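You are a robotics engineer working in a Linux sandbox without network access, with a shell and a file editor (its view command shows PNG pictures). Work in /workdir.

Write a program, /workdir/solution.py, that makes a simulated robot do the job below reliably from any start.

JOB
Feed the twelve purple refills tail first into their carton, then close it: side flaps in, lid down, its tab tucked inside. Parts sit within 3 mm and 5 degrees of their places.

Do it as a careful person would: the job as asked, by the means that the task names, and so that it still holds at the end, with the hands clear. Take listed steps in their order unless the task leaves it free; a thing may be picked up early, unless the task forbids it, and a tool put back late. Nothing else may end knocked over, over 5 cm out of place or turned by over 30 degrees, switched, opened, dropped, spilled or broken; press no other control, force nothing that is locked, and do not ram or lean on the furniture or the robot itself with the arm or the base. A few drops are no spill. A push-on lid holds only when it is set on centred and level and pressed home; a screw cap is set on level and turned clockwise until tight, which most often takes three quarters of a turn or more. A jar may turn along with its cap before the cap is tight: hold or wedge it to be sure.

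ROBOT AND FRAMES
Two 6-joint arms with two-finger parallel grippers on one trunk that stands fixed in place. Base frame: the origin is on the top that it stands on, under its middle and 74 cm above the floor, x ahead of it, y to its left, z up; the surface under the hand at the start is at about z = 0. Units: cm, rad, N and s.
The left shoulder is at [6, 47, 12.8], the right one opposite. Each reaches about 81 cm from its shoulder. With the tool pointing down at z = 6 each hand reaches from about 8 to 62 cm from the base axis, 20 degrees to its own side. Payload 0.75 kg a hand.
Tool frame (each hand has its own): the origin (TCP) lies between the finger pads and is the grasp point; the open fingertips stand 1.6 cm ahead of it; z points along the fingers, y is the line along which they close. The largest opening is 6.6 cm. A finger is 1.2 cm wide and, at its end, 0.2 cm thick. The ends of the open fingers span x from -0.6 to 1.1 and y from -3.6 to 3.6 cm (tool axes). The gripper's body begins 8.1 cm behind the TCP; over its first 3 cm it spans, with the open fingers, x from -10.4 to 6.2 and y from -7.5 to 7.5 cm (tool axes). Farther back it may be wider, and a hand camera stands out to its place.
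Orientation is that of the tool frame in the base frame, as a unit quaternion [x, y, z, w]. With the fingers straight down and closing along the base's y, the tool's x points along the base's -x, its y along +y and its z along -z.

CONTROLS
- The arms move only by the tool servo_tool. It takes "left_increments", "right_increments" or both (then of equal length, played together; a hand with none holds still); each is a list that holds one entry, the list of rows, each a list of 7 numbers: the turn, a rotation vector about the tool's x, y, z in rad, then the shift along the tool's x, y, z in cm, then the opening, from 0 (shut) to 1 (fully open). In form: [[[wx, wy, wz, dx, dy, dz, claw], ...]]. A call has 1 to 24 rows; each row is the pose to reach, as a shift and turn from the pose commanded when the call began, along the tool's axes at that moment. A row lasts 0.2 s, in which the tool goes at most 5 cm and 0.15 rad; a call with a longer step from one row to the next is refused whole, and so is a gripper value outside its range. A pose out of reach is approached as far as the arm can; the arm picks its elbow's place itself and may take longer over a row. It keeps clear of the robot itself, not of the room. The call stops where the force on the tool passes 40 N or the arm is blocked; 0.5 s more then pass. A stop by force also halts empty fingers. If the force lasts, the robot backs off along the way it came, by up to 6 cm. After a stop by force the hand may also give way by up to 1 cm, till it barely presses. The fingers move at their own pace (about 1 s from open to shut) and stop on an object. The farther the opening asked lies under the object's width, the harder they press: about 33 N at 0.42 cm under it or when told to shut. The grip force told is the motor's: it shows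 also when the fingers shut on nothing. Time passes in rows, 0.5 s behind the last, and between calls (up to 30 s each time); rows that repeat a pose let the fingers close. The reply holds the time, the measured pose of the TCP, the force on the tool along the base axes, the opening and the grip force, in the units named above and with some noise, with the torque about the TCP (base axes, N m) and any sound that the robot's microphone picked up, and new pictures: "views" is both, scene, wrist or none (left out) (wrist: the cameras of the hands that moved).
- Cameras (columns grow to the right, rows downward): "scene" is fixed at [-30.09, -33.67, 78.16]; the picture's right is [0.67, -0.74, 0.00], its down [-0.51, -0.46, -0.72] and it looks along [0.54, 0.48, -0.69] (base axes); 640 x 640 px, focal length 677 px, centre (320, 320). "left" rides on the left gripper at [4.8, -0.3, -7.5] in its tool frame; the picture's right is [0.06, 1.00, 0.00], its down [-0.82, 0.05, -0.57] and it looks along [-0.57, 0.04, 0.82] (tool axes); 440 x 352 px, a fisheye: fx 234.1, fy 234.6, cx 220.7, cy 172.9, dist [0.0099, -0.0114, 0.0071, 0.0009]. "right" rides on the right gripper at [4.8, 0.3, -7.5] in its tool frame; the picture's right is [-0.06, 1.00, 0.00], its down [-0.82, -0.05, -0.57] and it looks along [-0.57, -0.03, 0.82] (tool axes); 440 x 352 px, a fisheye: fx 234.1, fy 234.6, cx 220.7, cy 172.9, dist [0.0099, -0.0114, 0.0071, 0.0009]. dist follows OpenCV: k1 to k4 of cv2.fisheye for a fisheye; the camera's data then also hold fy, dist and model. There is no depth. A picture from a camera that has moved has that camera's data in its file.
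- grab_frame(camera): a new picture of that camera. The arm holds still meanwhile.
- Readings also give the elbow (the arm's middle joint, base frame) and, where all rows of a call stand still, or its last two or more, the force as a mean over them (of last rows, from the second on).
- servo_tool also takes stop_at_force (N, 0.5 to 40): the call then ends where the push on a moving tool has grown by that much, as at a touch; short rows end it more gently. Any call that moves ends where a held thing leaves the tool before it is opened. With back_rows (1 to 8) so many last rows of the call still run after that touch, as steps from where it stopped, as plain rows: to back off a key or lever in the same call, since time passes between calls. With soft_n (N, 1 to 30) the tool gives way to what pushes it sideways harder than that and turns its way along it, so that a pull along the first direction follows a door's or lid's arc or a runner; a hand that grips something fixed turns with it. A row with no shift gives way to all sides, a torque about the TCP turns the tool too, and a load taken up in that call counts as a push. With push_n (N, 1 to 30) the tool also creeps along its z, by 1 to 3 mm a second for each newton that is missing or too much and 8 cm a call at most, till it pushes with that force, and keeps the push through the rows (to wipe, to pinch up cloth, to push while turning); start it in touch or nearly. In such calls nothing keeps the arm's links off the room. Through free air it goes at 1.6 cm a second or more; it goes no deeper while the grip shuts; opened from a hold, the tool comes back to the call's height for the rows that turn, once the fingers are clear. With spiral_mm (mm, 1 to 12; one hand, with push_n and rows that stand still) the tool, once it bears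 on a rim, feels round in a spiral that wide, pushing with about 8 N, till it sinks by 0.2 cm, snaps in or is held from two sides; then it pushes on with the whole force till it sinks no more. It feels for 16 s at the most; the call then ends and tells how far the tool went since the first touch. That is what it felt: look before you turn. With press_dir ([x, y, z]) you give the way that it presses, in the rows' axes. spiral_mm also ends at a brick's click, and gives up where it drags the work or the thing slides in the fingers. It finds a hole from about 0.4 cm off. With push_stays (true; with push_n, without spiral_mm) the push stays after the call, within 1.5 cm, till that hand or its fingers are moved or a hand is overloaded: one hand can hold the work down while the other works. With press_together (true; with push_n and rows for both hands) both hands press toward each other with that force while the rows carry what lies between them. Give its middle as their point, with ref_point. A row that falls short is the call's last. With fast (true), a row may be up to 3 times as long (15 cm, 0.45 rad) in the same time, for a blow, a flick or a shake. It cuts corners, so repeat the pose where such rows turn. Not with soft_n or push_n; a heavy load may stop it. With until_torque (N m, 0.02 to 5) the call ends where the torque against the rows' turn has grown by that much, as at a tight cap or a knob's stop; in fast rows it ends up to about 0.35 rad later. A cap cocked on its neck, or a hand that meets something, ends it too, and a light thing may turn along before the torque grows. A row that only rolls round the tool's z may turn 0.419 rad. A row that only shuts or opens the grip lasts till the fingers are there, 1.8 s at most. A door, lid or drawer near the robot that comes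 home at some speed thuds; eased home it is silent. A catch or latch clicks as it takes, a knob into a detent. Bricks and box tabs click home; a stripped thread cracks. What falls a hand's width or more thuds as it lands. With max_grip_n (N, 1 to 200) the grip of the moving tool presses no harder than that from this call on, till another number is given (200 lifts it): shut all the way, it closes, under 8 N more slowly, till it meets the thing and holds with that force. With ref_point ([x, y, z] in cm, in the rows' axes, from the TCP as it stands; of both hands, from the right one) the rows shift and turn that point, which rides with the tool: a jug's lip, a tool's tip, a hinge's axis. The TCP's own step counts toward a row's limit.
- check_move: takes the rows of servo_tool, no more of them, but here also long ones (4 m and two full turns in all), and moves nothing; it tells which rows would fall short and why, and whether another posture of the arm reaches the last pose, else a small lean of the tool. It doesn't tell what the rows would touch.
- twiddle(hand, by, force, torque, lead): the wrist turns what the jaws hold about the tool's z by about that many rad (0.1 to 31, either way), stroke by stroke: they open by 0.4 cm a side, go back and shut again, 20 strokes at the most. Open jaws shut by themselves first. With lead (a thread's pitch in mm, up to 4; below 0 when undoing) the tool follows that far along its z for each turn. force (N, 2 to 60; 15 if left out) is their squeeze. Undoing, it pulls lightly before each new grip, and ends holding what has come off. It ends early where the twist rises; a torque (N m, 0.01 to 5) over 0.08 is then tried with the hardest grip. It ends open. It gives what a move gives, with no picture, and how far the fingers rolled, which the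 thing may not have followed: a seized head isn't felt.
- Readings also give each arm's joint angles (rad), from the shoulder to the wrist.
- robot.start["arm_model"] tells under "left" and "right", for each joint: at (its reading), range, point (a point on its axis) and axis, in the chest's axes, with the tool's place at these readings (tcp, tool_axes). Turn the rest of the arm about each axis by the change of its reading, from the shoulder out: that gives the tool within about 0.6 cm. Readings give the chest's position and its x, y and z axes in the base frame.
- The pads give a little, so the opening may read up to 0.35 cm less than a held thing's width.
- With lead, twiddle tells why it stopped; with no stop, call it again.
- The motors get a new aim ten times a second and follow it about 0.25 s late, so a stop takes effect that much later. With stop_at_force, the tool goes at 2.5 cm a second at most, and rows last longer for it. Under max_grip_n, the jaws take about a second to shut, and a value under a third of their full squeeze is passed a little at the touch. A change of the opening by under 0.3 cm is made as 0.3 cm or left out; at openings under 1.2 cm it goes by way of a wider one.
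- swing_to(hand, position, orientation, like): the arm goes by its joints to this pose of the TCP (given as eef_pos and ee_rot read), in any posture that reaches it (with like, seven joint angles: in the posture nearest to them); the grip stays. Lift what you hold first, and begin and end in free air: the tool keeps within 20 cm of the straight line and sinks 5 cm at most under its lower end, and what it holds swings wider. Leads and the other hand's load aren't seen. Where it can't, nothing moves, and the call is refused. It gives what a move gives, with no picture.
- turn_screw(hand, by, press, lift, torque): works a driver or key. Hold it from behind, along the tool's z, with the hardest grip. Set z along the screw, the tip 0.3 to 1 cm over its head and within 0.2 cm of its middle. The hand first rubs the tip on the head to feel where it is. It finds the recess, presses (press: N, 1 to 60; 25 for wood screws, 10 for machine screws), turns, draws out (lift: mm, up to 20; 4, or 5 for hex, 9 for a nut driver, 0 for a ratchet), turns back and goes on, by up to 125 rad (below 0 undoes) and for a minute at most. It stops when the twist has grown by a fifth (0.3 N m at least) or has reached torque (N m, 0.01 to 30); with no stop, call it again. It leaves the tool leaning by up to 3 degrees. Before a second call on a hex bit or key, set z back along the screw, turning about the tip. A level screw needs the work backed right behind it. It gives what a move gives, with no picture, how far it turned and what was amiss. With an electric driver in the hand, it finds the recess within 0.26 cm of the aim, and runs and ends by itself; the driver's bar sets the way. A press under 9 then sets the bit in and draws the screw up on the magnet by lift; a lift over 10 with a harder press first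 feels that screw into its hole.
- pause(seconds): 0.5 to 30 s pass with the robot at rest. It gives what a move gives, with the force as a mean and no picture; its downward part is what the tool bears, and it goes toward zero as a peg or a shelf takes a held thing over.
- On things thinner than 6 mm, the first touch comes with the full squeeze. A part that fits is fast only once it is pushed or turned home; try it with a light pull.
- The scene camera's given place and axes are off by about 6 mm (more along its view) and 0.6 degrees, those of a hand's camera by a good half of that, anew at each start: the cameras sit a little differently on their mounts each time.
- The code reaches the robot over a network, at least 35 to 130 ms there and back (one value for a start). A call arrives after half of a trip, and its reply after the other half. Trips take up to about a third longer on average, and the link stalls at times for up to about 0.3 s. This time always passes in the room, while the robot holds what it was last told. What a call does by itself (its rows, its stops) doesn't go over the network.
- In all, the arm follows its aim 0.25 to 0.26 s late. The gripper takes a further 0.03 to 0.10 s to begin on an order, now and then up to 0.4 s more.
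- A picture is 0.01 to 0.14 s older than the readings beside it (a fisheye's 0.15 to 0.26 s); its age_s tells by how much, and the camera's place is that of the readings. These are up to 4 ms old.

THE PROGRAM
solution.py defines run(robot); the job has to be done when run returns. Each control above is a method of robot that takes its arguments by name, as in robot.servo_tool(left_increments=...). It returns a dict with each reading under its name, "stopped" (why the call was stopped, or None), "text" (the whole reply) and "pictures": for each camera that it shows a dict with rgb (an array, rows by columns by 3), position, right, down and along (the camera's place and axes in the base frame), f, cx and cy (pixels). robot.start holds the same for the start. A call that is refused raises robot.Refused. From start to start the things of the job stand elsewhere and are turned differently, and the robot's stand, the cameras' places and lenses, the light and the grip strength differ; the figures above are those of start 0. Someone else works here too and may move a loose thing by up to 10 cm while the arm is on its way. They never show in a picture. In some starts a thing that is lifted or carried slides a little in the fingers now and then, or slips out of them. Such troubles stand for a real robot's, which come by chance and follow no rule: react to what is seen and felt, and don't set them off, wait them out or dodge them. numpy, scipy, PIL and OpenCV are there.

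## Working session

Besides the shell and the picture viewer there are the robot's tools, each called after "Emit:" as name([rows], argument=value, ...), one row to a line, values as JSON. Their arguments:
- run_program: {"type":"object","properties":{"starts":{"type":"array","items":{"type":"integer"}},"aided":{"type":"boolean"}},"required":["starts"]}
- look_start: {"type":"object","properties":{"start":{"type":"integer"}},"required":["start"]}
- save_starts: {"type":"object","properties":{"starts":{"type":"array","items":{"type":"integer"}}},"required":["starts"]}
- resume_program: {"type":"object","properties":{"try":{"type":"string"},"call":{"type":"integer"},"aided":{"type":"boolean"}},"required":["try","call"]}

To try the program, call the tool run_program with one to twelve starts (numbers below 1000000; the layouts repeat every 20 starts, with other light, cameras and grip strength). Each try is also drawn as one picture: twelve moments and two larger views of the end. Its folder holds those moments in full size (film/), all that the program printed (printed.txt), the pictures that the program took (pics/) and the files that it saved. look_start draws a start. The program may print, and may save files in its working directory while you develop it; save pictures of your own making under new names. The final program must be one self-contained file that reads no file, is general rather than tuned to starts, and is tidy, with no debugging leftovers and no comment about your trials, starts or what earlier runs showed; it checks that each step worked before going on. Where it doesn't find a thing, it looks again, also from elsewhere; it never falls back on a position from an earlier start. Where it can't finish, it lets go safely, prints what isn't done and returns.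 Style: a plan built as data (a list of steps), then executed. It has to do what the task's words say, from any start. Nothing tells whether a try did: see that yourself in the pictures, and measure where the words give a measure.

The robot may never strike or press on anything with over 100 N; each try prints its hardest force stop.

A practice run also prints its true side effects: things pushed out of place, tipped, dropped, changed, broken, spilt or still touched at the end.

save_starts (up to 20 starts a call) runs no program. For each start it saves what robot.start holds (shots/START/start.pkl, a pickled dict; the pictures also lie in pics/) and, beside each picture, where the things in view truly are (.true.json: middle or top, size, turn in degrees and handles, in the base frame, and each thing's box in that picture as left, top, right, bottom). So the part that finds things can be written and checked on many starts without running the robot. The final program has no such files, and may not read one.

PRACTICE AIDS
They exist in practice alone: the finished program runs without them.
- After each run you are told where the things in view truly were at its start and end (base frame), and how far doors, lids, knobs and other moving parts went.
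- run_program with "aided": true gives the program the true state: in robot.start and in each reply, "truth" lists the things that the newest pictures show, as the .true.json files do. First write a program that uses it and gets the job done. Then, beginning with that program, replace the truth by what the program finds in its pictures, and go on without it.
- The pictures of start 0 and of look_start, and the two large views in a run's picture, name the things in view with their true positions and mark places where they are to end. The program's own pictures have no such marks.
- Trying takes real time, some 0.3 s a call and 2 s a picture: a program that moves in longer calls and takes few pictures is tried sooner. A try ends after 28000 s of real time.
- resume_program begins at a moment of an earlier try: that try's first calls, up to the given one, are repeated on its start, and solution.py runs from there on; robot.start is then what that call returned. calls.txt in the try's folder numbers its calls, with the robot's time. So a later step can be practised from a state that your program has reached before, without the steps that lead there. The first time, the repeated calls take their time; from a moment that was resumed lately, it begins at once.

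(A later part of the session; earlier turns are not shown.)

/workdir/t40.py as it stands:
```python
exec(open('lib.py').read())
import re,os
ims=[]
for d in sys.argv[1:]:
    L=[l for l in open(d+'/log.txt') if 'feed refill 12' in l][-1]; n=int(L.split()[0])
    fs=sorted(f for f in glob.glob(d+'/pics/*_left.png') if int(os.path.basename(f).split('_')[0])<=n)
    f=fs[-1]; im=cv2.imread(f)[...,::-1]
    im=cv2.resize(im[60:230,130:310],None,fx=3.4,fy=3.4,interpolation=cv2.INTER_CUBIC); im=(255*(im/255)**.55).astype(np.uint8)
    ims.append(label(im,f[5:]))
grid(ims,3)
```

```bash
cd /workdir; cat src/d_job.py
```

```text
# ---------------------------------------------------------------- getting ready

STEEP, FLAT = 40, 68       # degrees by which the fingers lean from straight down


def steep(arm, x, y, z):
    """A pose with y counted toward the arm's own side."""
    return np.array([x, y * arm.side, z], float), arm.tilted(STEEP)


def park(arm):
    arm.move(steep(arm, 0, 25, 29), opening=OPENING)


def find_work(cell, attempt):
    if cell.survey() is None:
        for arm in cell.arms.values():
            arm.move((np.array([30 - 6 * attempt, arm.side * (26 + 6 * attempt), 36]), arm.pose()[1]))
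        raise Trouble("the board is not in view")


def take_posture(cell, attempt):
    """Brings each hand over its own racks, in the posture in which it works."""
    for arm in cell.arms.values():
        p, R = arm.pose()
        arm.move((np.array([8, arm.side * max(22, abs(p[1])), 33]), R))
    for arm in cell.arms.values():
        view = steep(arm, 0, 20 - 3 * attempt, 30 + attempt)
        arm.swing(view)
        arm.calibrate()
        arm.locate()
        arm.settle(view, 0.3)
        arm.look()
    for arm in cell.arms.values():
        park(arm)


def learn_offsets(cell, attempt, hand):
    """Looks at the board from where the hand will let a refill go, and from where it will hold one up."""
    arm = cell.arms[hand]
    arm.move(steep(arm, 0, 10, 29), steep(arm, -1, -1, 27))
    arm.look()
    arm.move(steep(arm, -1, -1, 38.5))
    arm.look()
    park(arm)


# ---------------------------------------------------------------- the refills

GRASP = 18.0               # the height at which a refill is taken from its rack
CARRY = 22.8               # the height at which a refill's tail travels
LEAN = 2.1                 # degrees by which a refill is set down leaning toward the hinge


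class Load:
    """A refill that hangs by its head in an arm's fingers: its tail and its axis in the tool frame."""

    def __init__(self, arm, slot):
        self.arm, self.slot = arm, slot
        p, R = arm.pose()
        self.tail = R.T @ (np.array([*slot, SLOT_FOOT]) - p) * [1, 0, 1]
        self.up = unit(R[2] * [1, 0, 1])

    def where(self):
        p, R = self.arm.pose()
        return p + R @ self.tail, R @ self.up

    def pose(self, tail, lean=0.0):
        R = turn([0, np.radians(lean), 0]) @ axes([0, 0, 1], [0, 1, 0]) @ axes(self.up, self.arm.tilted(STEEP)[1]).T
        return np.asarray(tail, float) - R @ self.tail, R

    def bring(self, goal, within, tries, speed, lean=0.0):
        for _ in range(tries):
            tail, up = self.where()
            if (abs(tail - goal) < within).all() and abs(up[:2] - [np.radians(lean), 0]).max() < 0.011:
                break
            self.arm.move(self.pose(goal, lean), speed=speed)

    def inspect(self, view):
        """Checks in a scene picture that the refill is there and hangs as it was taken."""
        tail, up = self.where()
        angle = swing_of(view, tail + LENGTH * up, up)
        if angle is None and self.arm.width() < 0.08:
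            raise Dropped("the fingers hold no refill")
        if angle is not None and abs(angle) > np.radians(3.5):
            swung = turn(self.arm.pose()[1][0] * [0, angle, 0])
            self.tail, self.up = swung @ self.tail, swung @ self.up
            raise Trouble("the refill has swung in the fingers")


def pick(arm):
    """Draws the outermost refill on the arm's side out of its rack."""
    slot = next((slot for slot in arm.cell.slots if slot[1] * arm.side > 0), None)
    if slot is None:
        raise Trouble("no refill is left in the racks on this side")
    x, y = slot[0], abs(slot[1])
    over, head = steep(arm, x, y + 0.6, 22.3), steep(arm, x, y + 0.6, GRASP)
    arm.move(steep(arm, x, y, 26), over, opening=2.6)
    arm.cell.survey()
    arm.look()
    arm.settle(over, 0.3, 1)
    arm.move(head, speed=1.2)
    arm.settle(head, 0.15, 2)
    arm.look()
    arm.grip(0, 5)
    arm.load = Load(arm, slot)
    arm.cell.slots.remove(slot)
    p, R = arm.pose()
    arm.move((p + [0, 0, 6], R), speed=1.2)


def enter(load, x, y):
    """Carries the refill over the flap, and dips its tail into the mouth at x and y."""
    arm = load.arm
    here = load.where()[0]
    arm.move(load.pose([*here[:2], CARRY]))
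    arm.move(load.pose([x, np.clip(here[1], -7, 7), CARRY]), load.pose([x, y, CARRY]))
    arm.move(load.pose([x, y, RIM + 1.4]), speed=1)
    view = arm.cell.survey()
    arm.look()
    load.inspect(view)
    load.bring([x, y, RIM + 0.8], [0.15, 0.2, 0.6], 6, 1)
    arm.move(load.pose([x, y, RIM - 1.8]), speed=0.5)
    if load.where()[0][2] > RIM - 1.1:
        arm.move(load.pose(load.where()[0] - [0, 0, 0.8]), speed=0.5)
    if load.where()[0][2] > RIM - 1.0:
        raise Trouble("the refill's tail has caught at the mouth")


def lower(load, x, y, height):
    """Slides the refill down in front of the others, and sets its tail over x and y."""
    arm = load.arm
    mouth, low, out = load.where()[0][0], max(x - 0.4, -2.1), np.sign(y)
    middle = mouth + (low - mouth) * (0.5 if low < mouth else 0.3)
    arm.move(load.pose([mouth, 0.9 * out, 17]), load.pose([middle, 1.05 * out, 14], 0.5),
             load.pose([low, 1.1 * out, 8], 1.3), load.pose([low, 1.1 * out, height + 0.9], LEAN), speed=0.8)
    arm.locate()
    load.bring([max(x - 0.25, -2.1), 1.1 * out, height], [0.25, 0.2, 0.3], 3, 0.4, LEAN)
    if load.where()[0][2] > height + 1:
        raise Trouble("the refill does not slide down")
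    arm.creep(load.tail, [x, y])


def let_go(arm, tight):
    """Opens a little and draws off. A refill that a tight place holds up is taken again and pushed down."""
    arm.load = None
    arm.grip(0.8)
    p, R = arm.pose()
    if tight:
        arm.grip(0)
        arm.move((p - [0, 0, 0.9], R), speed=0.5)
        arm.grip(0.8)
    arm.move((p + [0, 0, 2.5], R), speed=1)
    arm.move(steep(arm, 0.3, 0, 26), opening=5.3)
    arm.locate()
    arm.move(steep(arm, 0, 12, 27))


def feed(cell, attempt, hand, mouth, place, height):
    """One refill from its rack to its place, which is in the row across from the hand."""
    arm = cell.arms[hand]
    for other in cell.arms.values():
        if other is not arm and abs(other.pose()[0][1]) < 22:
            park(other)
    try:
        if arm.load is None:
            pick(arm)
        enter(arm.load, max(mouth - 0.3 * attempt, -1.8), -0.6 * arm.side)
    except Dropped:
        cell.slots.insert(0, arm.load.slot)
        arm.load = None
        raise
    with suppress(Dropped):        # from here on, it can only fall into the carton
        lower(arm.load, place, -1.22 * arm.side, height)
    let_go(arm, tight=place < -1.9)


# ---------------------------------------------------------------- the closure

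PINCH = 4.45               # the opening that stands the tab upright under the lid


def fingertip(arm, R, x, y, height, opening):
    """The pose that has the front finger's lowest corner at x and y, and that high over the rim."""
    across = R[:, 1] * np.sign(R[0, 1])
    return np.array([x, y * arm.side, RIM + height]) + across * opening / 2 - R @ TIP, R


def flat(arm, x, y, height, opening=0.0, twist=10):
    """Fingers that come from the side, twisted so that the back one is the higher."""
    return fingertip(arm, arm.tilted(FLAT) @ turn([0, 0, np.radians(twist) * arm.side]), x, y, height, opening)


def astride(arm, x, height, opening, roll):
    """Fingers astride the lid, rolled so that the back one reaches down to the carton's wall."""
    return fingertip(arm, arm.tilted(STEEP, -roll), x, 0, height, opening)


def stand_by(arm):
    arm.move((np.array([0, 14 * arm.side, 27]), arm.tilted(FLAT)), opening=OPENING)


def view_from_above(arm):
    arm.move(steep(arm, 0, -1, 27), opening=OPENING)
    return arm.look()


def fold_flap(cell, attempt, hand, x, opening, twist):
    """Sweeps the flap on the hand's side inward with the front finger, which stays on it."""
    arm = cell.arms[hand]
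    stand_by(arm)
    cell.survey()
    arm.look()
    arm.move(flat(arm, -3, 6, 2, OPENING, twist))
    arm.locate()
    outside, bent, down = (flat(arm, x, y, height, opening, twist) for y, height in ((5, 1.3), (2.3, 1.3), (1.4, 0.55)))
    arm.move(outside, opening=opening)
    arm.locate()
    arm.settle(outside)
    arm.move(bent, speed=0.5)
    arm.move(down, speed=0.5)
    arm.locate()
    arm.settle(down)
    if np.linalg.norm(arm.pose()[0] - down[0]) > 0.7:
        raise Trouble("the finger has not got onto the flap")


def meet_lid(arm):
    """Comes from behind the half-shut lid and leans on it."""
    arm.move(flat(arm, 1.9, 4, 3.4), opening=0)
    arm.move(flat(arm, 1.7, 1.2, 3.3))
    arm.settle(flat(arm, 1.7, 1.2, 3.3))
    arm.glide(flat(arm, 0.1, 1.2, 2.3), pressing=True)


def lid_under(arm):
    """The angle, in degrees, of a lid that leans against the arm's fingertips."""
    p, R = arm.pose()
    x, _, z = p + R @ TIP
    return np.degrees(np.arctan2(z - RIM - 0.33, 2.65 - x))


def press_lid(arm, depth):
    """Presses until the lid lies flat, and takes the hand away."""
    for extra in (0, 0.5, 1):
        arm.glide(flat(arm, -1.2, 1.2, depth - extra), pressing=True)
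        if lid_under(arm) < 1.8:
            break
    arm.glide(flat(arm, -1.2, 1.2, 3), pressing=True)
    stand_by(arm)


def lower_lid(cell, attempt):
    """The left hand's back finger draws the lid over the flaps; the right hand then presses it flat."""
    left, right = cell.arms.values()
    for x, opening, twist in ((-0.6, 4.0, 20), (-0.7, 3.0, 24), (-0.9, 2.1, 24)):
        left.glide(flat(left, x, 1.4, 0.55, opening, twist), opening)
    right.move(flat(right, -0.9, 2.8, 0.9), speed=0.5)
    right.move(flat(right, -0.9, 5, 1.5), speed=1)
    meet_lid(right)
    left.move(flat(left, -0.9, 3, 0.8, 2.8, 24), opening=2.8, speed=0.5)
    left.move(flat(left, -1.2, 5.5, 1.2, 2.8, 24), speed=1)
    right.glide(flat(right, -0.7, 1.2, 1.4), pressing=True)
    press_lid(right, 0.1)
    left.move(steep(left, 0, 7, 27))
    camera = view_from_above(left)
    if lid_angle(camera) > 62 or flap_shows(camera, 1) or flap_shows(camera, -1):
        raise Trouble("the lid does not lie over both flaps")


def hold_lid(arm, height):
    """Holds the lid ajar under the fingertips."""
    arm.move(flat(arm, -3, 6, 3.4, OPENING), opening=OPENING)
    arm.locate()
    meet_lid(arm)
    arm.glide(flat(arm, -0.8, 1.2, height), pressing=True)
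    arm.locate()
    arm.settle(flat(arm, -0.8, 1.2, height))


def pinch_tab(arm, holder, overlap):
    """Squeezes gently from the tab's edge to the back wall, while the holder lets the crease rise.

    The front finger reaches down past a straight tab's edge by overlap, so that its pad takes it.
    """
    above = astride(arm, -3.65, 3.8, OPENING, 15)
    arm.move((above[0] + [0, 4 * arm.side, 0.6], above[1]))
    arm.locate()
    arm.move(above)
    arm.locate()
    arm.settle(above)
    lid = np.radians(lid_under(holder))
    height = np.clip(LID * np.sin(lid) + TAB * np.sin(lid - 0.21) - overlap, 0.5, 1.3)
    beside = astride(arm, -3.55, height, OPENING, 15)
    arm.move(beside, speed=0.8)
    arm.locate()
    arm.settle(beside)
    arm.glide(astride(arm, -2.85, height - 0.15, 5.4, 15), 5.4, pressing=True, max_grip_n=5)
    arm.glide(astride(arm, -2.3, 0.6, PINCH, 13), PINCH, pressing=True)
    for _ in range(4):
        if arm.width() > PINCH + 0.3 and lid_under(holder) < 28:
            p, R = holder.pose()
            holder.move((p + [0, 0, 0.3], R), speed=0.3)
            arm.grip(PINCH, 6)
    if arm.width() > PINCH + 0.3:
        raise Trouble("the tab does not fold")
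    arm.glide(astride(arm, -2.1, 0.35, PINCH, 11), PINCH, max_grip_n=1.5)


def sink_tab(arm, pincher):
    """Lowers the lid until the pinched tab has entered behind the front wall; the pinch then lets go."""
    if lid_under(arm) > 31:
        raise Trouble("the lid stands too high to be pressed")
    arm.glide(flat(arm, -1.0, 1.2, 0.3))
    if lid_under(arm) > 14:
        pincher.grip(PINCH + 0.32)
        arm.glide(flat(arm, -1.0, 1.2, 0), pressing=True)
    if lid_under(arm) > 16:
        raise Trouble("the lid does not go down")
    pincher.glide(astride(pincher, -2.5, 1.5, 5.4, 12), 5.4, pressing=True)
    pincher.move(steep(pincher, 0, 4, 26), opening=OPENING, max_grip_n=200)


def tuck_tab(cell, attempt):
    """The right hand holds the lid ajar, the left pinches the tab under, and the right presses both home."""
    left, right = cell.arms.values()
    height, overlap = (1.4, 0.5) if attempt % 4 == 0 else (1.5, 0.9)     # a tab that was bent before hangs lower
    tucked = attempt > 0 and lid_angle(view_from_above(left)) < 8
    left.move(steep(left, 0, 12, 28), opening=OPENING)
    cell.survey()
    hold_lid(right, height)
    if not tucked:
        pinch_tab(left, right, overlap)
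        sink_tab(right, left)
    press_lid(right, -0.3)
    cell.call("pause", seconds=2)
    if lid_angle(view_from_above(left)) > 8:
        raise Trouble("the lid springs open, so its tab is not inside")


def clear_hands(cell, attempt):
    for arm in cell.arms.values():
        park(arm)


# ---------------------------------------------------------------- the plan

Step = namedtuple("Step", "words action arguments tries")

# The carton fills from the hinge forward, the two rows taking turns to go first.
# Each refill: the hand, the x at which it enters, the x of its tail, and the height it is let go at.
REFILLS = [(("left", "right", "right", "left")[n % 4], min(-0.2, 0.22 - 0.17 * n),
            min(1.0, 1.15 - 0.59 * (n // 2) - 0.2 * (n % 2)), 5.6 if n < 4 else 5.1) for n in range(12)]

PLAN = [
    Step("find the board", find_work, (), 4),
    Step("bring the hands over the racks", take_posture, (), 3),
    Step("sight the carton with the left hand", learn_offsets, ("left",), 3),
    Step("sight the carton with the right hand", learn_offsets, ("right",), 3),
    *(Step(f"feed refill {n + 1}", feed, refill, 5) for n, refill in enumerate(REFILLS)),
    Step("fold in the right flap", fold_flap, ("right", -0.9, 0.0, 10), 3),
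    Step("fold in the left flap", fold_flap, ("left", -0.6, OPENING, 16), 3),
    Step("bring the lid down", lower_lid, (), 1),
    Step("tuck in the tab", tuck_tab, (), 8),
    Step("clear the hands", clear_hands, (), 2),
]


def withdraw(arm):
    """Lifts the hand straight up, clear of the work; an empty hand first loosens its fingers."""
    p, R = arm.pose()
    if arm.load is None:
        arm.grip(min(OPENING, arm.width() + 1), max_grip_n=200)
        lifted = p + [0, 0, max(0.0, 27 - p[2])]
        arm.move((lifted, R), (lifted + [0, 5 * arm.side * (abs(p[1]) < 10), 0], R), speed=1)
    else:
        arm.move((p + [0, 0, max(0.0, CARRY - arm.load.where()[0][2])], R), speed=1)


def put_back(arm):
    """Stands the refill in hand in its rack again."""
    load = arm.load
    here, (x, y) = load.where()[0], load.slot
    arm.move(*(load.pose([*spot, CARRY]) for spot in ((-1, here[1]), (-1, 7 * arm.side), (x, y))))
    arm.move(load.pose([x, y, 7]), speed=1.2)
    arm.creep(load.tail, [x, y])
    arm.move(load.pose([x, y, SLOT_FOOT + 0.5]), speed=0.5)
    arm.load = None
    withdraw(arm)


def carry_out(cell, step):
    """Tries a step until it has worked; False where it never does."""
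    for attempt in range(step.tries):
        try:
            step.action(cell, attempt, *step.arguments)
            return True
        except (Trouble, cell.robot.Refused) as trouble:
            print(f"{step.words}: {trouble}")
        for arm in reversed(cell.arms.values()):
            if arm.name in step.arguments or not step.arguments:
                with suppress(Trouble, cell.robot.Refused):
                    withdraw(arm)
    return False


def run(robot):
    cell = Cell(robot)
    for number, step in enumerate(PLAN):
        if not carry_out(cell, step):
            for arm in cell.arms.values():
                with suppress(Trouble, robot.Refused):
                    withdraw(arm)
                    if arm.load is not None:
                        put_back(arm)
            print("Not done:", "; ".join(left.words for left in PLAN[number:]))
            return
    print("Done: twelve refills are in the carton, and it is closed.")
```

```bash
cd /workdir; cat src/y_fill.py; echo ------; cat src/e36.py; echo ------; cat src/e35.py; echo -----; cat fs.py; echo ----; cat src/z_dbg.py | head -120
```

```text
# ---- fill study hooks
import json
_let_go=let_go
def dump(tag):
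    if D.truth: log('truth',json.dumps(dict(tag=tag,n=D.n,O=D.O.tolist(),truth=D.truth)))
def let_go(arm,*a,**k):
    arm.cell.picture(arm.name); p,R=arm.pose(); tail,up=arm.load.where() if arm.load else (p*0,p*0)
    log('release',D.step,arm.name[0],tail,np.degrees(up[:2])); dump('held '+D.step)
    _let_go(arm,*a,**k); dump(D.step)
def close_up(cell,attempt):
    arm=cell.arms['left']
    for y,z in ((-1,27),(0.5,24.5)):
        arm.move(steep(arm,-0.5,y,z+1.5),opening=5.3); arm.move(steep(arm,-0.5,y,z),speed=1); cell.call('pause',seconds=1)
        keep(arm,arm.look(),'fill'); dump('end')
    arm.move(steep(arm,0,0,27),steep(arm,0,12,27))
def fill_only():
    PLAN[16:]=[Step('look',close_up,(),1)]
def fill_and_close():
    PLAN.insert(16,Step('look',close_up,(),1))
------
LEAN=0.1; TWIST=2.0; SIDE=1.2; STAG=0.11
def _pose(self, tail, lean=0.0):
    R = turn([0,0,-np.radians(TWIST)]) @ turn([0, np.radians(lean), 0]) @ axes([0, 0, 1], [0, 1, 0]) @ axes(self.up, self.arm.tilted(STEEP)[1]).T
    return np.asarray(tail, float) - R @ self.tail, R
Load.pose=_pose
def creep(self, load, goal, lean, within):
    used=[0,2,5]
    for i in range(16):
        tail,up = load.where()
        gap = np.r_[goal - tail[:2], 15*(np.radians(lean)-up[0])]
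        log('creep',D.step,i,gap)
        if (abs(gap) < within).all():
            break
        J = self.jacobian(self.joints())[:, used]
        motion = self.cell.axes.T @ (J[:3] + np.cross(J[3:].T, self.reading()[1] @ load.tail).T)
        change = np.linalg.solve(np.vstack([motion[:2], 15*(self.cell.axes.T @ J[3:])[1]]), gap)
        change = np.where(abs(change) > [0.0007,0.001,0.002], np.clip(change, -np.array([.003,.003,.008]), [.003,.003,.008]), 0)
        if not change.any(): break
        slack = self.slack.copy()
        slack[used] = np.where(change, DEAD_BAND[used] * np.sign(change), slack[used])
        step = J @ (change + 0.3 * (slack - self.slack)[used])
        self.play([(self.aim[0] + step[:3], turn(step[3:]) @ self.aim[1], slack)] * 2)
def lower(load, x, y, corner):
    arm = load.arm
    height = corner - (load.pose([0,0,0])[1] @ (TIP - load.tail))[2]
    mouth, low, out = load.where()[0][0], max(x - 0.45, -1.95 if corner>20 else -1.4), np.sign(y)
    middle = mouth + (low - mouth) * (0.5 if low < mouth else 0.3)
    arm.move(load.pose([mouth, 0.9 * out, 17]), load.pose([middle, 1.0 * out, 14]),
             load.pose([low, 1.05 * out, 8]), load.pose([low, 1.05 * out, height + 1.2], LEAN), speed=0.8)
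    arm.locate()
    load.bring([low, 1.1 * out, height], [0.25, 0.2, 0.2], 3, 0.4, LEAN)
    arm.locate()
    creep(arm,load, [max(x - 0.25, -1.95), SIDE*out], LEAN, [.15,.1,.05])
    creep(arm,load, [x, SIDE*out], LEAN, [.05,.08,.05])
def let_go(arm,tight):
    load=arm.load
    arm.cell.picture(arm.name); p,R=arm.pose(); tail,up=load.where()
    log('release',D.step,arm.name[0],tail,np.degrees(up[:2]),'corner %.2f'%(p+R@TIP)[2],parts()); dump('held '+D.step)
    arm.load=None
    arm.grip(0.6,6)
    arm.cell.picture(arm.name); dump('open'); 
    p,R=arm.pose()
    arm.move((p+[0,0,1.0],R),speed=0.2)
    arm.move((p+[0,0,3.5],R),speed=0.5)
    arm.move(steep(arm, 0.3, 0, 26), opening=5.3)
    keep(arm,arm.look(),'n'); dump(D.step)
    arm.move(steep(arm, 0, 12, 27))
    if any(t['name']=='purple ink refill' and t['tilt']>92 and abs(t['centre'][1]-D.O[1])<4 for t in D.truth): raise KeyboardInterrupt
_run2=run
def run(robot):
    try: _run2(robot)
    except KeyboardInterrupt: print('toppled forward at',D.step)
X=lambda n:1.73-0.69*(n//2)+STAG*(1-2*(n%2))
PLAN[4:16]=[Step(f"feed refill {n + 1}", feed, (("left","right")[n%2], max(-1.95,min(-0.2,X(n)-0.6)), X(n), 19.1 if n<10 else 20.4), 1) for n in range(2,12)]
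def put_back(arm): pass
PLAN[14:]=[Step("look",close_up,(),1)]
------
LEAN=0.1; TWIST=2.0; SIDE=1.2; STAG=0.11
def _pose(self, tail, lean=0.0):
    R = turn([0,0,-np.radians(TWIST)]) @ turn([0, np.radians(lean), 0]) @ axes([0, 0, 1], [0, 1, 0]) @ axes(self.up, self.arm.tilted(STEEP)[1]).T
    return np.asarray(tail, float) - R @ self.tail, R
Load.pose=_pose
def creep(self, load, goal, lean, within):
    used=[0,2,5]
    for i in range(16):
        tail,up = load.where()
        gap = np.r_[goal - tail[:2], 15*(np.radians(lean)-up[0])]
        log('creep',D.step,i,gap)
        if (abs(gap) < within).all():
            break
        J = self.jacobian(self.joints())[:, used]
        motion = self.cell.axes.T @ (J[:3] + np.cross(J[3:].T, self.reading()[1] @ load.tail).T)
        change = np.linalg.solve(np.vstack([motion[:2], 15*(self.cell.axes.T @ J[3:])[1]]), gap)
        change = np.where(abs(change) > [0.0007,0.001,0.002], np.clip(change, -np.array([.003,.003,.008]), [.003,.003,.008]), 0)
        if not change.any(): break
        slack = self.slack.copy()
        slack[used] = np.where(change, DEAD_BAND[used] * np.sign(change), slack[used])
        step = J @ (change + 0.3 * (slack - self.slack)[used])
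        self.play([(self.aim[0] + step[:3], turn(step[3:]) @ self.aim[1], slack)] * 2)
def lower(load, x, y, height):
    arm = load.arm
    mouth, low, out = load.where()[0][0], max(x - 0.45, -1.95), np.sign(y)
    middle = mouth + (low - mouth) * (0.5 if low < mouth else 0.3)
    arm.move(load.pose([mouth, 0.9 * out, 17]), load.pose([middle, 1.0 * out, 14]),
             load.pose([low, 1.05 * out, 8]), load.pose([low, 1.05 * out, height + 0.9], LEAN), speed=0.8)
    arm.locate()
    load.bring([low, 1.1 * out, height], [0.25, 0.2, 0.3], 3, 0.4, LEAN)
    arm.locate()
    creep(arm,load, [max(x - 0.25, -1.95), SIDE*out], LEAN, [.15,.1,.05])
    creep(arm,load, [x, SIDE*out], LEAN, [.05,.08,.05])
_lg=let_go
def let_go(arm,tight):
    _lg(arm,False)
    if any(t['name']=='purple ink refill' and t['tilt']>92 and abs(t['centre'][1]-D.O[1])<4 for t in D.truth): raise KeyboardInterrupt
_run2=run
def run(robot):
    try: _run2(robot)
    except KeyboardInterrupt: print('toppled forward at',D.step)
X=lambda n:1.73-0.69*(n//2)+STAG*(1-2*(n%2))
PLAN[4:16]=[Step(f"feed refill {n + 1}", feed, (("left","right")[n%2], max(-1.95,min(-0.2,X(n)-0.6)), X(n), 5.6 if n<4 else 5.1), 1) for n in range(12)]
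def put_back(arm): pass
fill_only()
-----
import sys,json,numpy as np
def pack(j):
    O=np.array(j['O']); T=j['truth']; c=None; top=None
    for t in T:
        if t['name'].endswith('refill carton'): c=np.array(t['centre'])-O
        if t['name'].endswith('lid'): top=np.array(t['pivot'])-O-[2.1,0,0]
    R=[(*(np.array(t['centre'])-O),t['tilt'],(t['yaw']+360)%360-180) for t in T if t['name']=='purple ink refill' and abs(t['centre'][1]-O[1])<4]
    return c,top,sorted(R,key=lambda r:(r[1]>0,-r[0]))
def fmt(j):
    c,top,R=pack(j); f=lambda r:'%.1f,%.1f|%s%+d%s'%(r[0],abs(r[1]),'' if r[3]==90 else '%d'%r[3],r[4],'^%.1f'%(r[2]-10.5) if r[2]>10.7 else '')
    return ('c%.1f,%.1f'%tuple(c[:2]) if c is not None else '')+(' t%.1f,%.1f'%tuple(top[:2]) if top is not None else '')+' L '+' '.join(f(r) for r in R if r[1]<0)+' R '+' '.join(f(r) for r in R if r[1]>=0)
if __name__=='__main__':
    mode=sys.argv[1]
    for d in sys.argv[2:]:
        J=[json.loads(l) for l in open(d+'/truth.txt')]; print(d[5:])
        if mode=='end': print(' ',fmt([j for j in J if j['tag']=='end'][-1]))
        else:
            rel={' '.join(l.split()[:3]):l.split(' ',3)[3].strip() for l in open(d+'/release.txt')}
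            for j in J:
                if j['tag'].startswith('held'):
                    if mode=='held': print('   held',rel.get(j['tag'][5:]),[('%.1f,%.1f,%.1f|%d%+d'%r) for r in pack(j)[2] if r[2]>11])
                else: print(' ',j['tag'].replace('feed refill ',''),fmt(j))
----

# ---- development hooks
import pickle,sys,zlib,base64
np.set_printoptions(precision=2,suppress=True,linewidth=170)
class D: n=0; truth=None; O=None; cell=None; step=''; S=None; first=0; last=99; keep=False; trace=True
def log(name,*a): print(*a,file=open(name+'.txt','a'))
_call=Cell.call
def call(self,control,**a):
    r=_call(self,control,**a); D.n+=1; D.cell=self
    if D.O is None and self.robot.start.get('truth'):
        for t in self.robot.start['truth']:
            if t['name'].endswith('lid'): D.O=np.array([18.8,t['pivot'][1],0])
    if r.get('truth') and control=='grab_frame': D.truth=r['truth']
    if r.get('stopped') and not ('tuck' in D.step and 'held thing' in r['stopped']): print(f'[{D.n}] STOP',D.step,r['stopped'][:70])
    extra=[l for l in r.get('text','').split('\n') if not l.startswith(('clock','left_','right_','chest','left joints','right joints'))]
    if extra and control!='grab_frame': log('extra',D.n,D.step,extra)
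    return r
Cell.call=call
def keep(arm,cam,tag):
    pickle.dump(dict(rgb=cam.rgb,p=cam.p,R=cam.R,f=cam.f,c=cam.c,k=cam.k,arm=arm.name,pose=arm.pose(),mount=(arm.mount.p,arm.mount.R),truth=D.truth,O=D.O,slots=list(arm.cell.slots)),open(f'{D.n:04d}_{arm.name[0]}_{tag}.pkl','wb'))
_locate=Arm.locate
def locate(self):
    p0,R0=self.pose(); cam=_locate(self); p,R=self.pose()
    log('locate',f'[{D.n}] {self.name[0]} {D.step}','LOST' if cam is None else '',p,'jump',p-p0,np.degrees(turn_of(R@R0.T)).round(1))
    return cam
Arm.locate=locate
_above=view_from_above
def view_from_above(arm):
    cam=_above(arm); keep(arm,cam,'top'); log('close',D.n,'TOP %.1f'%lid_angle(cam),flap_shows(cam,1),flap_shows(cam,-1),parts()); return cam
def tips(a):
    p,R=a.pose(); c=R[:,1]*np.sign(R[0,1]); w=a.width()
    return 'F%s B%s w%.2f %.0fN'%((p+R@TIP-c*w/2)[[0,2]]-[0,RIM],(p+R@TIP+c*w/2)[[0,2]]-[0,RIM],w,a.cell.state[a.name+'_gripper_force']) if w>.3 else 'T%s'%((p+R@TIP)-[0,0,RIM])
def parts():
    if not D.truth: return ''
    d={t['name'][18:]:t for t in D.truth if 'now' in t}
    return ' '.join('%s %g'%(k[:3],v['now']) for k,v in sorted(d.items()))+(' %s'%(np.array(d['lid']['pivot'])-D.O).round(1)[:2] if 'lid' in d else '')
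def inside():
    if not D.truth: return ''
    T=[(*(t['centre']-D.O),t['tilt']) for t in D.truth if 'refill' in t['name'] and 'carton' not in t['name'] and abs(t['centre'][1]-D.O[1])<4 and 'board' not in t['name']]
    return ' '.join('(%.1f %.1f|%g%s)'%(t[0],t[1],t[3],' HIGH%.1f'%t[2] if t[2]>10.7 else '') for t in sorted(T,key=lambda t:(t[1]>0,-t[0])))
_glide=Arm.glide
def glide(self,*a,**k):
    ok=_glide(self,*a,**k)
    if D.trace and D.O is not None: self.cell.picture('scene')
    log('close',D.n,self.name[0],sys._getframe(1).f_code.co_name,tips(self),parts()); return ok
Arm.glide=glide
_grip=Arm.grip
def grip(self,*a,**k):
    ok=_grip(self,*a,**k)
    if 'tuck' in D.step and sys._getframe(1).f_code.co_name=='sink_tab':
        if D.trace and D.O is not None: self.cell.picture('scene')
        log('close',D.n,self.name[0],'loosen',tips(self),parts())
    return ok
Arm.grip=grip
_settle=Arm.settle
def settle(self,*a,**k):
    _settle(self,*a,**k)
    if 'tuck' in D.step and sys._getframe(1).f_code.co_name in('hold_lid','pinch_tab') and self.pose()[0][2]<23.5:
        if D.trace and D.O is not None: self.cell.picture('scene')
        log('close',D.n,self.name[0],'settled',tips(self),parts(),'est %.1f'%lid_under(self.cell.arms['right']))
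Arm.settle=settle
_swing_of=swing_of
def swing_of(*a):
    r=_swing_of(*a); log('log',D.n,'swing',r if r is None else round(np.degrees(r),1)); return r
def held(load,tag):
    if not D.truth: return
    tail,up=load.where(); mid=tail+9*up
    T=[(np.array(t['centre'])-D.O,t['tilt']) for t in D.truth if t['name']=='purple ink refill']
    c,tilt=min(T,key=lambda t:np.linalg.norm(t[0]-mid))
    log('held',D.n,D.step,load.arm.name[0],tag,c-mid,tilt,'w %.2f %.0fN'%(load.arm.width(),load.arm.cell.state[load.arm.name+'_gripper_force']))
_inspect=Load.inspect
def inspect(self,view):
    held(self,'mouth'); return _inspect(self,view)
Load.inspect=inspect
_creep=Arm.creep
def creep(self,*a):
    if self.load: held(self.load,'low')
    return _creep(self,*a)
Arm.creep=creep
def state_of(cell,number):
    cam=lambda c:{k:v for k,v in c.__dict__.items() if k!='rgb'}
    d=dict(cell=dict({k:v for k,v in cell.__dict__.items() if k not in('robot','state','arms')},view=cam(cell.view)),O=D.O,n=D.n,number=number,arms={h:dict({k:v for k,v in a.__dict__.items() if k not in('cell','mount','offsets','given','brightest')},
        mount=cam(a.mount),offsets=(a.offsets.seen,a.offsets.firmness,a.offsets.pull)) for h,a in cell.arms.items()})
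    print('STATE',D.n,repr(base64.b85encode(zlib.compress(pickle.dumps(d)))),file=open(f'state_{number}_{D.n}.txt','w'))
def restore(robot,S):
    S=pickle.loads(zlib.decompress(base64.b85decode(S)))
    def cam(d): m=Camera.__new__(Camera); m.__dict__.update(d); m.rgb=np.zeros((352,440,3),np.uint8); return m
    cell=Cell.__new__(Cell); cell.robot=robot; cell.state=dict(robot.start); cell.__dict__.update(S['cell']); cell.view=cam(cell.view); cell.arms={}
    if 'left_eef_pos' not in robot.start: cell.state.update(robot.pause(seconds=.5))
    D.n=S['n']; D.O=S['O']; D.first=S['number']
    for h,s in S['arms'].items():
        a=Arm.__new__(Arm); a.cell=cell; s=dict(s); a.mount=cam(s.pop('mount')); a.offsets=o=Offsets(); o.seen,o.firmness,o.pull=s.pop('offsets'); a.__dict__.update(s); cell.arms[h]=a
        firm=block_diag(*o.firmness); inv=np.linalg.inv(np.eye(len(firm))+firm@o.kernel(o.seen,o.seen)); o.weights,o.gain=inv@np.concatenate(o.pull),inv@firm
    return cell
_carry=carry_out
def carry_out(cell,step):
    number=PLAN.index(step)+D.first; D.step=step.words
    if number in (4,16,19): state_of(cell,number)
    ok=_carry(cell,step)
    if 4<=number: log('log',D.n,step.words,inside())
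    return ok
_run=run
def run(robot):
    global Cell
    if D.S:
        cell=restore(robot,D.S); Cell=lambda robot:cell; del PLAN[:D.first]
    _run(robot); print(parts())
_enter=enter
def enter(load,x,y):
    _move=Arm.move; zs=[]
    def move(self,*a,**k): _move(self,*a,**k); zs.append(round(load.where()[0][2],1))
    Arm.move=move
    try: _enter(load,x,y)
    finally: Arm.move=_move; log('carry',D.step,load.arm.name[0],*zs)
```

View /workdir/start0/pics/000_scene.png

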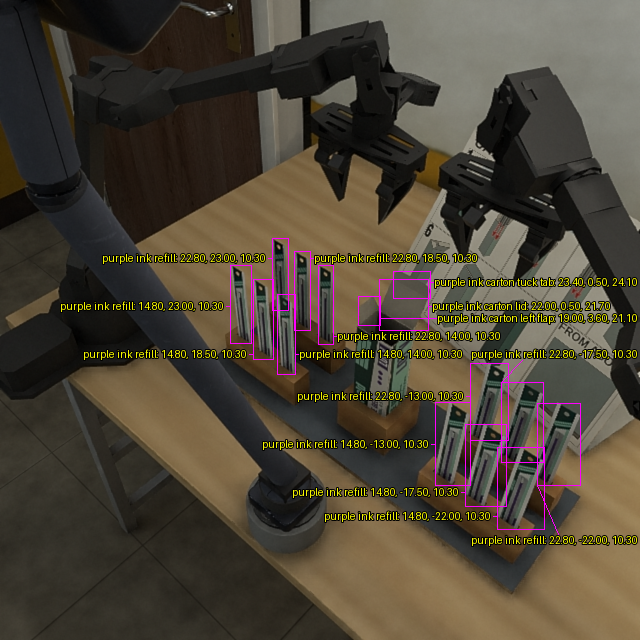

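```bash
cd /workdir; python3 fs.py held runs/052*; python3 - <<'E'
import json,glob
for d in sorted(glob.glob('runs/052*')):
    for l in open(d+'/truth.txt'):
        j=json.loads(l); print(d[5:],j['tag'],{t['name'][18:]:t['now'] for t in j['truth'] if 'now' in t})
j=json.loads(open('runs/052_start1021/truth.txt').readline())
seen=set()
for t in j['truth']:
    if t['name'] not in seen: seen.add(t['name']); print(t)
E
cat runs/051*/printed.txt | head -40; cat src/e34.py
```

```text
052_start1021
   held l [ 1.84 -1.12  5.53] [0.26 0.02] ['1.9,-1.2,14.5|90+14']
  1  t-0.1,-0.1 L -0.2,1.2|103-180 R 
052_start1384
   held l [ 1.95 -1.42  5.66] [-0.04  0.45] ['2.0,-1.3,14.6|90-155']
  1  t-0.1,-0.1 L 1.8,1.3|91-176 R 
   held r [1.6  1.13 5.6 ] [ 0.12 -0.16] ['1.6,1.2,14.5|90-75']
  2  t-0.0,0.0 L 2.0,1.2|+4 R 1.5,1.3|+177
   held l [ 0.99 -0.95  5.39] [ 0.27 -0.2 ] ['1.1,-1.0,14.3|90-82']
  3  t-0.0,-0.1 L 2.1,1.3|-180 1.2,1.1|-4 R 1.8,1.2|-173
   held r [0.96 1.22 5.56] [ 0.11 -0.37] ['1.0,1.2,14.6|90-84']
  4  t-0.0,0.0 L 2.1,1.3|+178 1.3,1.0|-6 R 1.8,1.3|+179 0.4,1.3|94+179
052_start3013
   held l [ 1.86 -1.2   5.66] [0.04 0.23] ['1.8,-1.3,14.6|90+70']
  1  t-0.1,-0.1 L -0.3,1.3|103+179 R 
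052_start1021 held feed refill 1 {'lid': 121.8, 'right flap': 118.0, 'tuck tab': 12.0, 'left flap': 112.0}
052_start1021 feed refill 1 {'tuck tab': 12.0, 'lid': 125.3, 'left flap': 112.0, 'right flap': 118.0}
052_start1384 held feed refill 1 {'lid': 123.9, 'right flap': 118.0, 'tuck tab': 12.0, 'left flap': 112.0}
052_start1384 feed refill 1 {'tuck tab': 12.0, 'lid': 126.6, 'right flap': 118.0, 'left flap': 112.0}
052_start1384 held feed refill 2 {'lid': 126.5, 'left flap': 112.0, 'tuck tab': 12.0, 'right flap': 118.0}
052_start1384 feed refill 2 {'tuck tab': 12.0, 'lid': 126.4, 'left flap': 112.0, 'right flap': 118.0}
052_start1384 held feed refill 3 {'lid': 126.2, 'right flap': 118.0, 'left flap': 112.0, 'tuck tab': 12.0}
052_start1384 feed refill 3 {'tuck tab': 12.0, 'lid': 126.2, 'left flap': 112.0, 'right flap': 118.0}
052_start1384 held feed refill 4 {'lid': 126.0, 'left flap': 112.0, 'right flap': 118.0, 'tuck tab': 12.0}
052_start1384 feed refill 4 {'tuck tab': 12.0, 'lid': 125.9, 'left flap': 112.0, 'right flap': 118.0}
052_start3013 held feed refill 1 {'lid': 122.4, 'right flap': 118.0, 'tuck tab': 12.0, 'left flap': 112.0}
052_start3013 feed refill 1 {'tuck tab': 12.0, 'lid': 123.9, 'right flap': 118.0, 'left flap': 112.0}
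{'name': 'purple ink refill', 'centre': [14.8, 14.0, 10.3], 'size': [18.0, 2.7, 0.4], 'yaw': 177.0, 'tilt': 90, 'foot_top_z': [1.3, 19.3]}
{'name': 'purple ink carton lid', 'centre': [22.3, 0.4, 21.7], 'handles': [[23.3, 0.4, 23.3]], 'moves': 'turns', 'axis': [0.0, 1.0, 0.0], 'pivot': [21.0, 0.4, 20.1], 'now': 121.8, 'shut_open': [0.0, 150.0]}
{'name': 'purple ink carton right flap', 'centre': [19.2, -2.7, 21.0], 'handles': [[19.0, -3.1, 21.7]], 'moves': 'turns', 'axis': [1.0, 0.0, -0.01], 'pivot': [19.0, -2.2, 20.2], 'now': 118.0, 'shut_open': [0.0, 140.0]}
{'name': 'purple ink carton tuck tab', 'centre': [23.6, 0.4, 24.1], 'handles': [[23.9, 0.4, 24.6]], 'moves': 'turns', 'axis': [0.0, -1.0, 0.0], 'pivot': [23.4, 0.4, 23.5], 'now': 12.0, 'shut_open': [100.0, 0.0]}
{'name': 'purple ink carton left flap', 'centre': [19.2, 3.5, 21.1], 'handles': [[19.0, 3.8, 21.8]], 'moves': 'turns', 'axis': [-1.0, 0.0, 0.01], 'pivot': [19.0, 3.1, 20.2], 'now': 112.0, 'shut_open': [0.0, 140.0]}
Done: twelve refills are in the carton, and it is closed.
lef 112.1 lid 118.2 rig 118.1 tuc 12 [2.1 0. ]
def trial(cell,attempt,hand,y,lean,drop):
    arm=cell.arms[hand]
    pick(arm); load=arm.load; here=load.where()[0]; y=y*arm.side
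    arm.move(load.pose([*here[:2],21]),load.pose([0,y,21]),load.pose([0,y,9],lean))
    arm.locate()
    load.bring([0,y,0.83+drop+.6],[.3,.3,.3],2,0.6,lean); arm.locate()
    for _ in range(4):
        tail,up=load.where()
        if abs(np.degrees(up[0])-lean)<.15 and abs(tail[2]-.83-drop)<.25: break
        arm.move(load.pose([0,y,.83+drop],lean),speed=.4)
    cell.call('pause',seconds=1); cell.picture(hand); tail,up=load.where()
    near=lambda: [(np.round(np.array(t['centre'])-D.O,1).tolist(),t['tilt'],t['yaw']) for t in D.truth if t['name']=='purple ink refill' and abs(t['centre'][1]-D.O[1]-y)<2 and abs(t['centre'][0]-D.O[0])<3.7]
    a=near(); arm.load=None; arm.grip(0.8); p,R=arm.pose(); arm.move((p+[0,0,4],R),speed=1); arm.grip(4); cell.picture(hand)
    log('trial',hand[0],'drop %.1f'%(tail[2]-.83),'tail',tail[:2]-[0,y],'lean',np.degrees(up[:2]),a,'->',near())
    arm.move(steep(arm,0,22,28))
PLAN[4:]=[Step('trial',trial,(h,y,l,3.6),1) for h,ls in (('left',(-.7,.7,-1,1.0,1.3)),('right',(.4,-.7,.9,-1.3,1.6))) for y,l in zip((7.5,11.5,15.5,19.5,23.5),ls)]
```

```bash
cd /workdir; cat runs/051*/trial.txt; ls -lt v | head -30; ls v | grep -i -E "leaf|lf|man" ; ls -t t3*.py t40.py | head -5; grep -l -i leaf *.py src/*.py
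```

```text
l drop 3.6 tail [ 0.01 -0.05] lean [-0.71  0.23] [([-0.1, 7.4, 13.4], 91, -13.0)] -> []
l drop 3.5 tail [-0.23  0.15] lean [ 1.12 -0.18] [([0.0, 11.4, 13.4], 89, -152.0)] -> [([-0.1, 11.1, 9.9], 90, 170.0)]
l drop 3.5 tail [0.07 0.04] lean [-1.12 -0.04] [([-0.1, 15.4, 13.3], 91, -34.0)] -> []
l drop 3.8 tail [0.06 0.04] lean [ 1.03 -0.07] [([0.2, 19.6, 13.6], 89, 168.0)] -> [([0.2, 19.5, 9.9], 90, 149.0)]
l drop 3.4 tail [0.16 0.1 ] lean [ 1.17 -0.21] [([0.4, 23.6, 13.2], 89, -159.0)] -> []
r drop 3.5 tail [-0.03  0.11] lean [0.51 0.08] [([0.0, -7.2, 13.3], 89, 154.0)] -> [([3.4, -7.3, 1.1], 0, -179.0)]
r drop 3.7 tail [-0.04  0.04] lean [-0.72 -0.07] [([-0.3, -11.4, 13.5], 90, 31.0)] -> [([-0.3, -11.3, 9.9], 90, 115.0)]
r drop 3.8 tail [-0.04 -0.04] lean [ 0.83 -0.08] [([0.0, -15.5, 13.6], 89, 177.0)] -> [([2.3, -15.5, 9.7], 76, 180.0)]
r drop 3.3 tail [-0.15 -0.06] lean [-0.97  0.19] [([-0.3, -19.5, 13.2], 91, -28.0)] -> []
r drop 3.6 tail [-0.18  0.05] lean [ 2.14 -0.06] [([0.1, -23.5, 13.5], 88, 170.0)] -> [([3.7, -23.4, 7.7], 48, -180.0)]
total 38620
-rw-r--r-- 1 agent agent  2256481 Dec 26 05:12 a.png
-rw-r--r-- 1 agent agent  1715882 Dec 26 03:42 b.png
-rw-r--r-- 1 agent agent 35573054 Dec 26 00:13 sheet.pkl
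t40.py
t39.py
t38.py
t37.py
t36.py
```

```bash
cd /workdir; for f in t38.py t39.py t40.py; do echo "== $f"; cat $f; done; grep -l sheet.pkl *.py; cat lib.py
```

```text
== t38.py
from lib import *
G={}
for h in ('left','right'):
    M=[]
    for s in range(20):
        st=pickle.load(open(f'shots/{s}/start.pkl','rb'))
        p=np.array(st[h+'_eef_pos']); R=Rotation.from_quat(st[h+'_ee_rot']).as_matrix()
        c=Camera(st['pictures'][h]); c=c.at(R.T@(c.p-p),R.T@c.R); M.append(np.r_[c.p,np.degrees(turn_of(c.R)),c.f,c.c]); G[h]=c
    print(h,np.mean(M,0),np.std(M,0))
def outline_of_fingers():
    points, tangents = [], []
    for side in (1, -1):
        corners = FINGER * [1, side, 1]
        for i, (first, last, count) in enumerate([(0.05, 0.92, 14), (0.25, 0.75, 5), (0.04, 0.95, 24)]):
            edge = corners[i + 1] - corners[i]
            points += [corners[i] + t * edge for t in np.linspace(first, last, count)]
            tangents += [side * unit(edge)] * count
    return np.array(points), np.array(tangents)
def fit(given,rgbs):
    image=np.sqrt(np.max([blurred(r).mean(2) for r in rgbs],0))
    points,tangents=outline_of_fingers()
    stiffness = np.diag(1 / np.array([0.9, 0.9, 1.2, 0.0105, 0.0105, 0.0105]) ** 2)
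    strain = np.zeros(6)
    for reach in (20, 12, 6, 3, 2):
        camera = given.nudged(strain)
        uv, n, _ = camera.normals(points, tangents)
        offset, rise = steepest_rise(image, uv, n, reach)
        good = rise > 0.3 * np.median(rise)
        step,rest=robust_step(camera.slopes(points[good], n[good]), offset[good],max(0.5, reach / 5), stiffness, strain)
        strain=strain+step
    good[good]=abs(rest)<0.7
    return given.nudged(strain),good.reshape(2,-1).mean(1).min()
if __name__=='__main__':
  seen=set()
  for run in sorted(glob.glob('runs/03[6-9]_*')+glob.glob('runs/04[0-5]_*'),reverse=True):
    s=run.split('start')[1]
    if s in seen or len(glob.glob(run+'/pics/*.png'))<40: continue
    seen.add(s); o=s.rjust(4)
    for h in G:
        fs=sorted(glob.glob(f'{run}/pics/*_{h}.png'))[:5]; I=[cv2.imread(f)[...,::-1] for f in fs]
        ref,q=fit(G[h],I); o+=' | q%.2f'%q
        for sel in ([0],[1],[0,1]):
            m,q=fit(G[h],[I[i] for i in sel])
            P=np.array([0,0,1.]); e=(P-m.p)@m.R-(P-ref.p)@ref.R
            o+='  %.2f %.1f q%.2f'%(np.linalg.norm(e),np.degrees(np.linalg.norm(turn_of(m.R@ref.R.T))),q)
    print(o)
== t39.py
from lib import *
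import zlib,base64
for f in sorted(glob.glob('runs/045_*/state_*'))[:18]:
    S=pickle.loads(zlib.decompress(base64.b85decode(eval(open(f).read().split(' ',2)[2]))))
    cell=Cell.__new__(Cell); cell.__dict__.update(S['cell']); o=f[14:-4].ljust(18)
    for h,s in S['arms'].items():
        a=Arm.__new__(Arm); a.cell=cell; s=dict(s); a.offsets=O=Offsets(); O.seen,O.firmness,O.pull=s.pop('offsets'); a.__dict__.update(s)
        firm=block_diag(*O.firmness); inv=np.linalg.inv(np.eye(len(firm))+firm@O.kernel(O.seen,O.seen)); O.weights=inv@np.concatenate(O.pull)
        p,R=a.as_read(*a.meant); o+=' | %s %s'%((a.aim[0]-p).round(1),np.degrees(turn_of(a.aim[1]@R.T)).round(0))
    print(o)
== t40.py
exec(open('lib.py').read())
import re,os
ims=[]
for d in sys.argv[1:]:
    L=[l for l in open(d+'/log.txt') if 'feed refill 12' in l][-1]; n=int(L.split()[0])
    fs=sorted(f for f in glob.glob(d+'/pics/*_left.png') if int(os.path.basename(f).split('_')[0])<=n)
    f=fs[-1]; im=cv2.imread(f)[...,::-1]
    im=cv2.resize(im[60:230,130:310],None,fx=3.4,fy=3.4,interpolation=cv2.INTER_CUBIC); im=(255*(im/255)**.55).astype(np.uint8)
    ims.append(label(im,f[5:]))
grid(ims,3)
t14.py
t15.py
import pickle,glob,json,time,sys
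for f in ('a_geo','b_board','c_arm'): exec(open(f'/workdir/src/{f}.py').read())
np.set_printoptions(precision=2,suppress=True,linewidth=170)
def load(f):
    d=pickle.load(open(f,'rb')); c=Camera.__new__(Camera)
    for k in ('rgb','p','R','f','c','k'): setattr(c,k,d[k])
    d['cam']=c; m=c.at(*d['mount']); d['M']=m; return d
def pic(f):
    j=json.load(open(f[:-4]+'.json')); j['rgb']=cv2.imread(f)[...,::-1].copy(); return Camera(j)
def ortho(c,o,u,v,ur,vr,res=.01,gain=None):
    a=np.arange(*ur,res); b=np.arange(*vr,res); P=np.array(o,float)+a[None,:,None]*np.array(u,float)+b[:,None,None]*np.array(v,float)
    uv=c.project(P).astype(np.float32); im=cv2.remap(c.rgb,uv[...,0],uv[...,1],cv2.INTER_CUBIC)
    return im if gain is None else (255*(im/255)**gain).astype(np.uint8)
def grid(ims,cols,out='/workdir/v/a.png'):
    h=max(i.shape[0] for i in ims); w=max(i.shape[1] for i in ims)
    ims=[np.pad(i if i.ndim==3 else np.dstack([i]*3),((0,h-i.shape[0]+2),(0,w-i.shape[1]+2),(0,0))) for i in ims]
    ims=ims+[ims[0]*0]*(-len(ims)%cols)
    cv2.imwrite(out,np.vstack([np.hstack(ims[i:i+cols]) for i in range(0,len(ims),cols)])[...,::-1])
def label(im,t): im=np.ascontiguousarray(im); cv2.putText(im,t,(3,14),0,.5,(255,255,0),1); return im
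```

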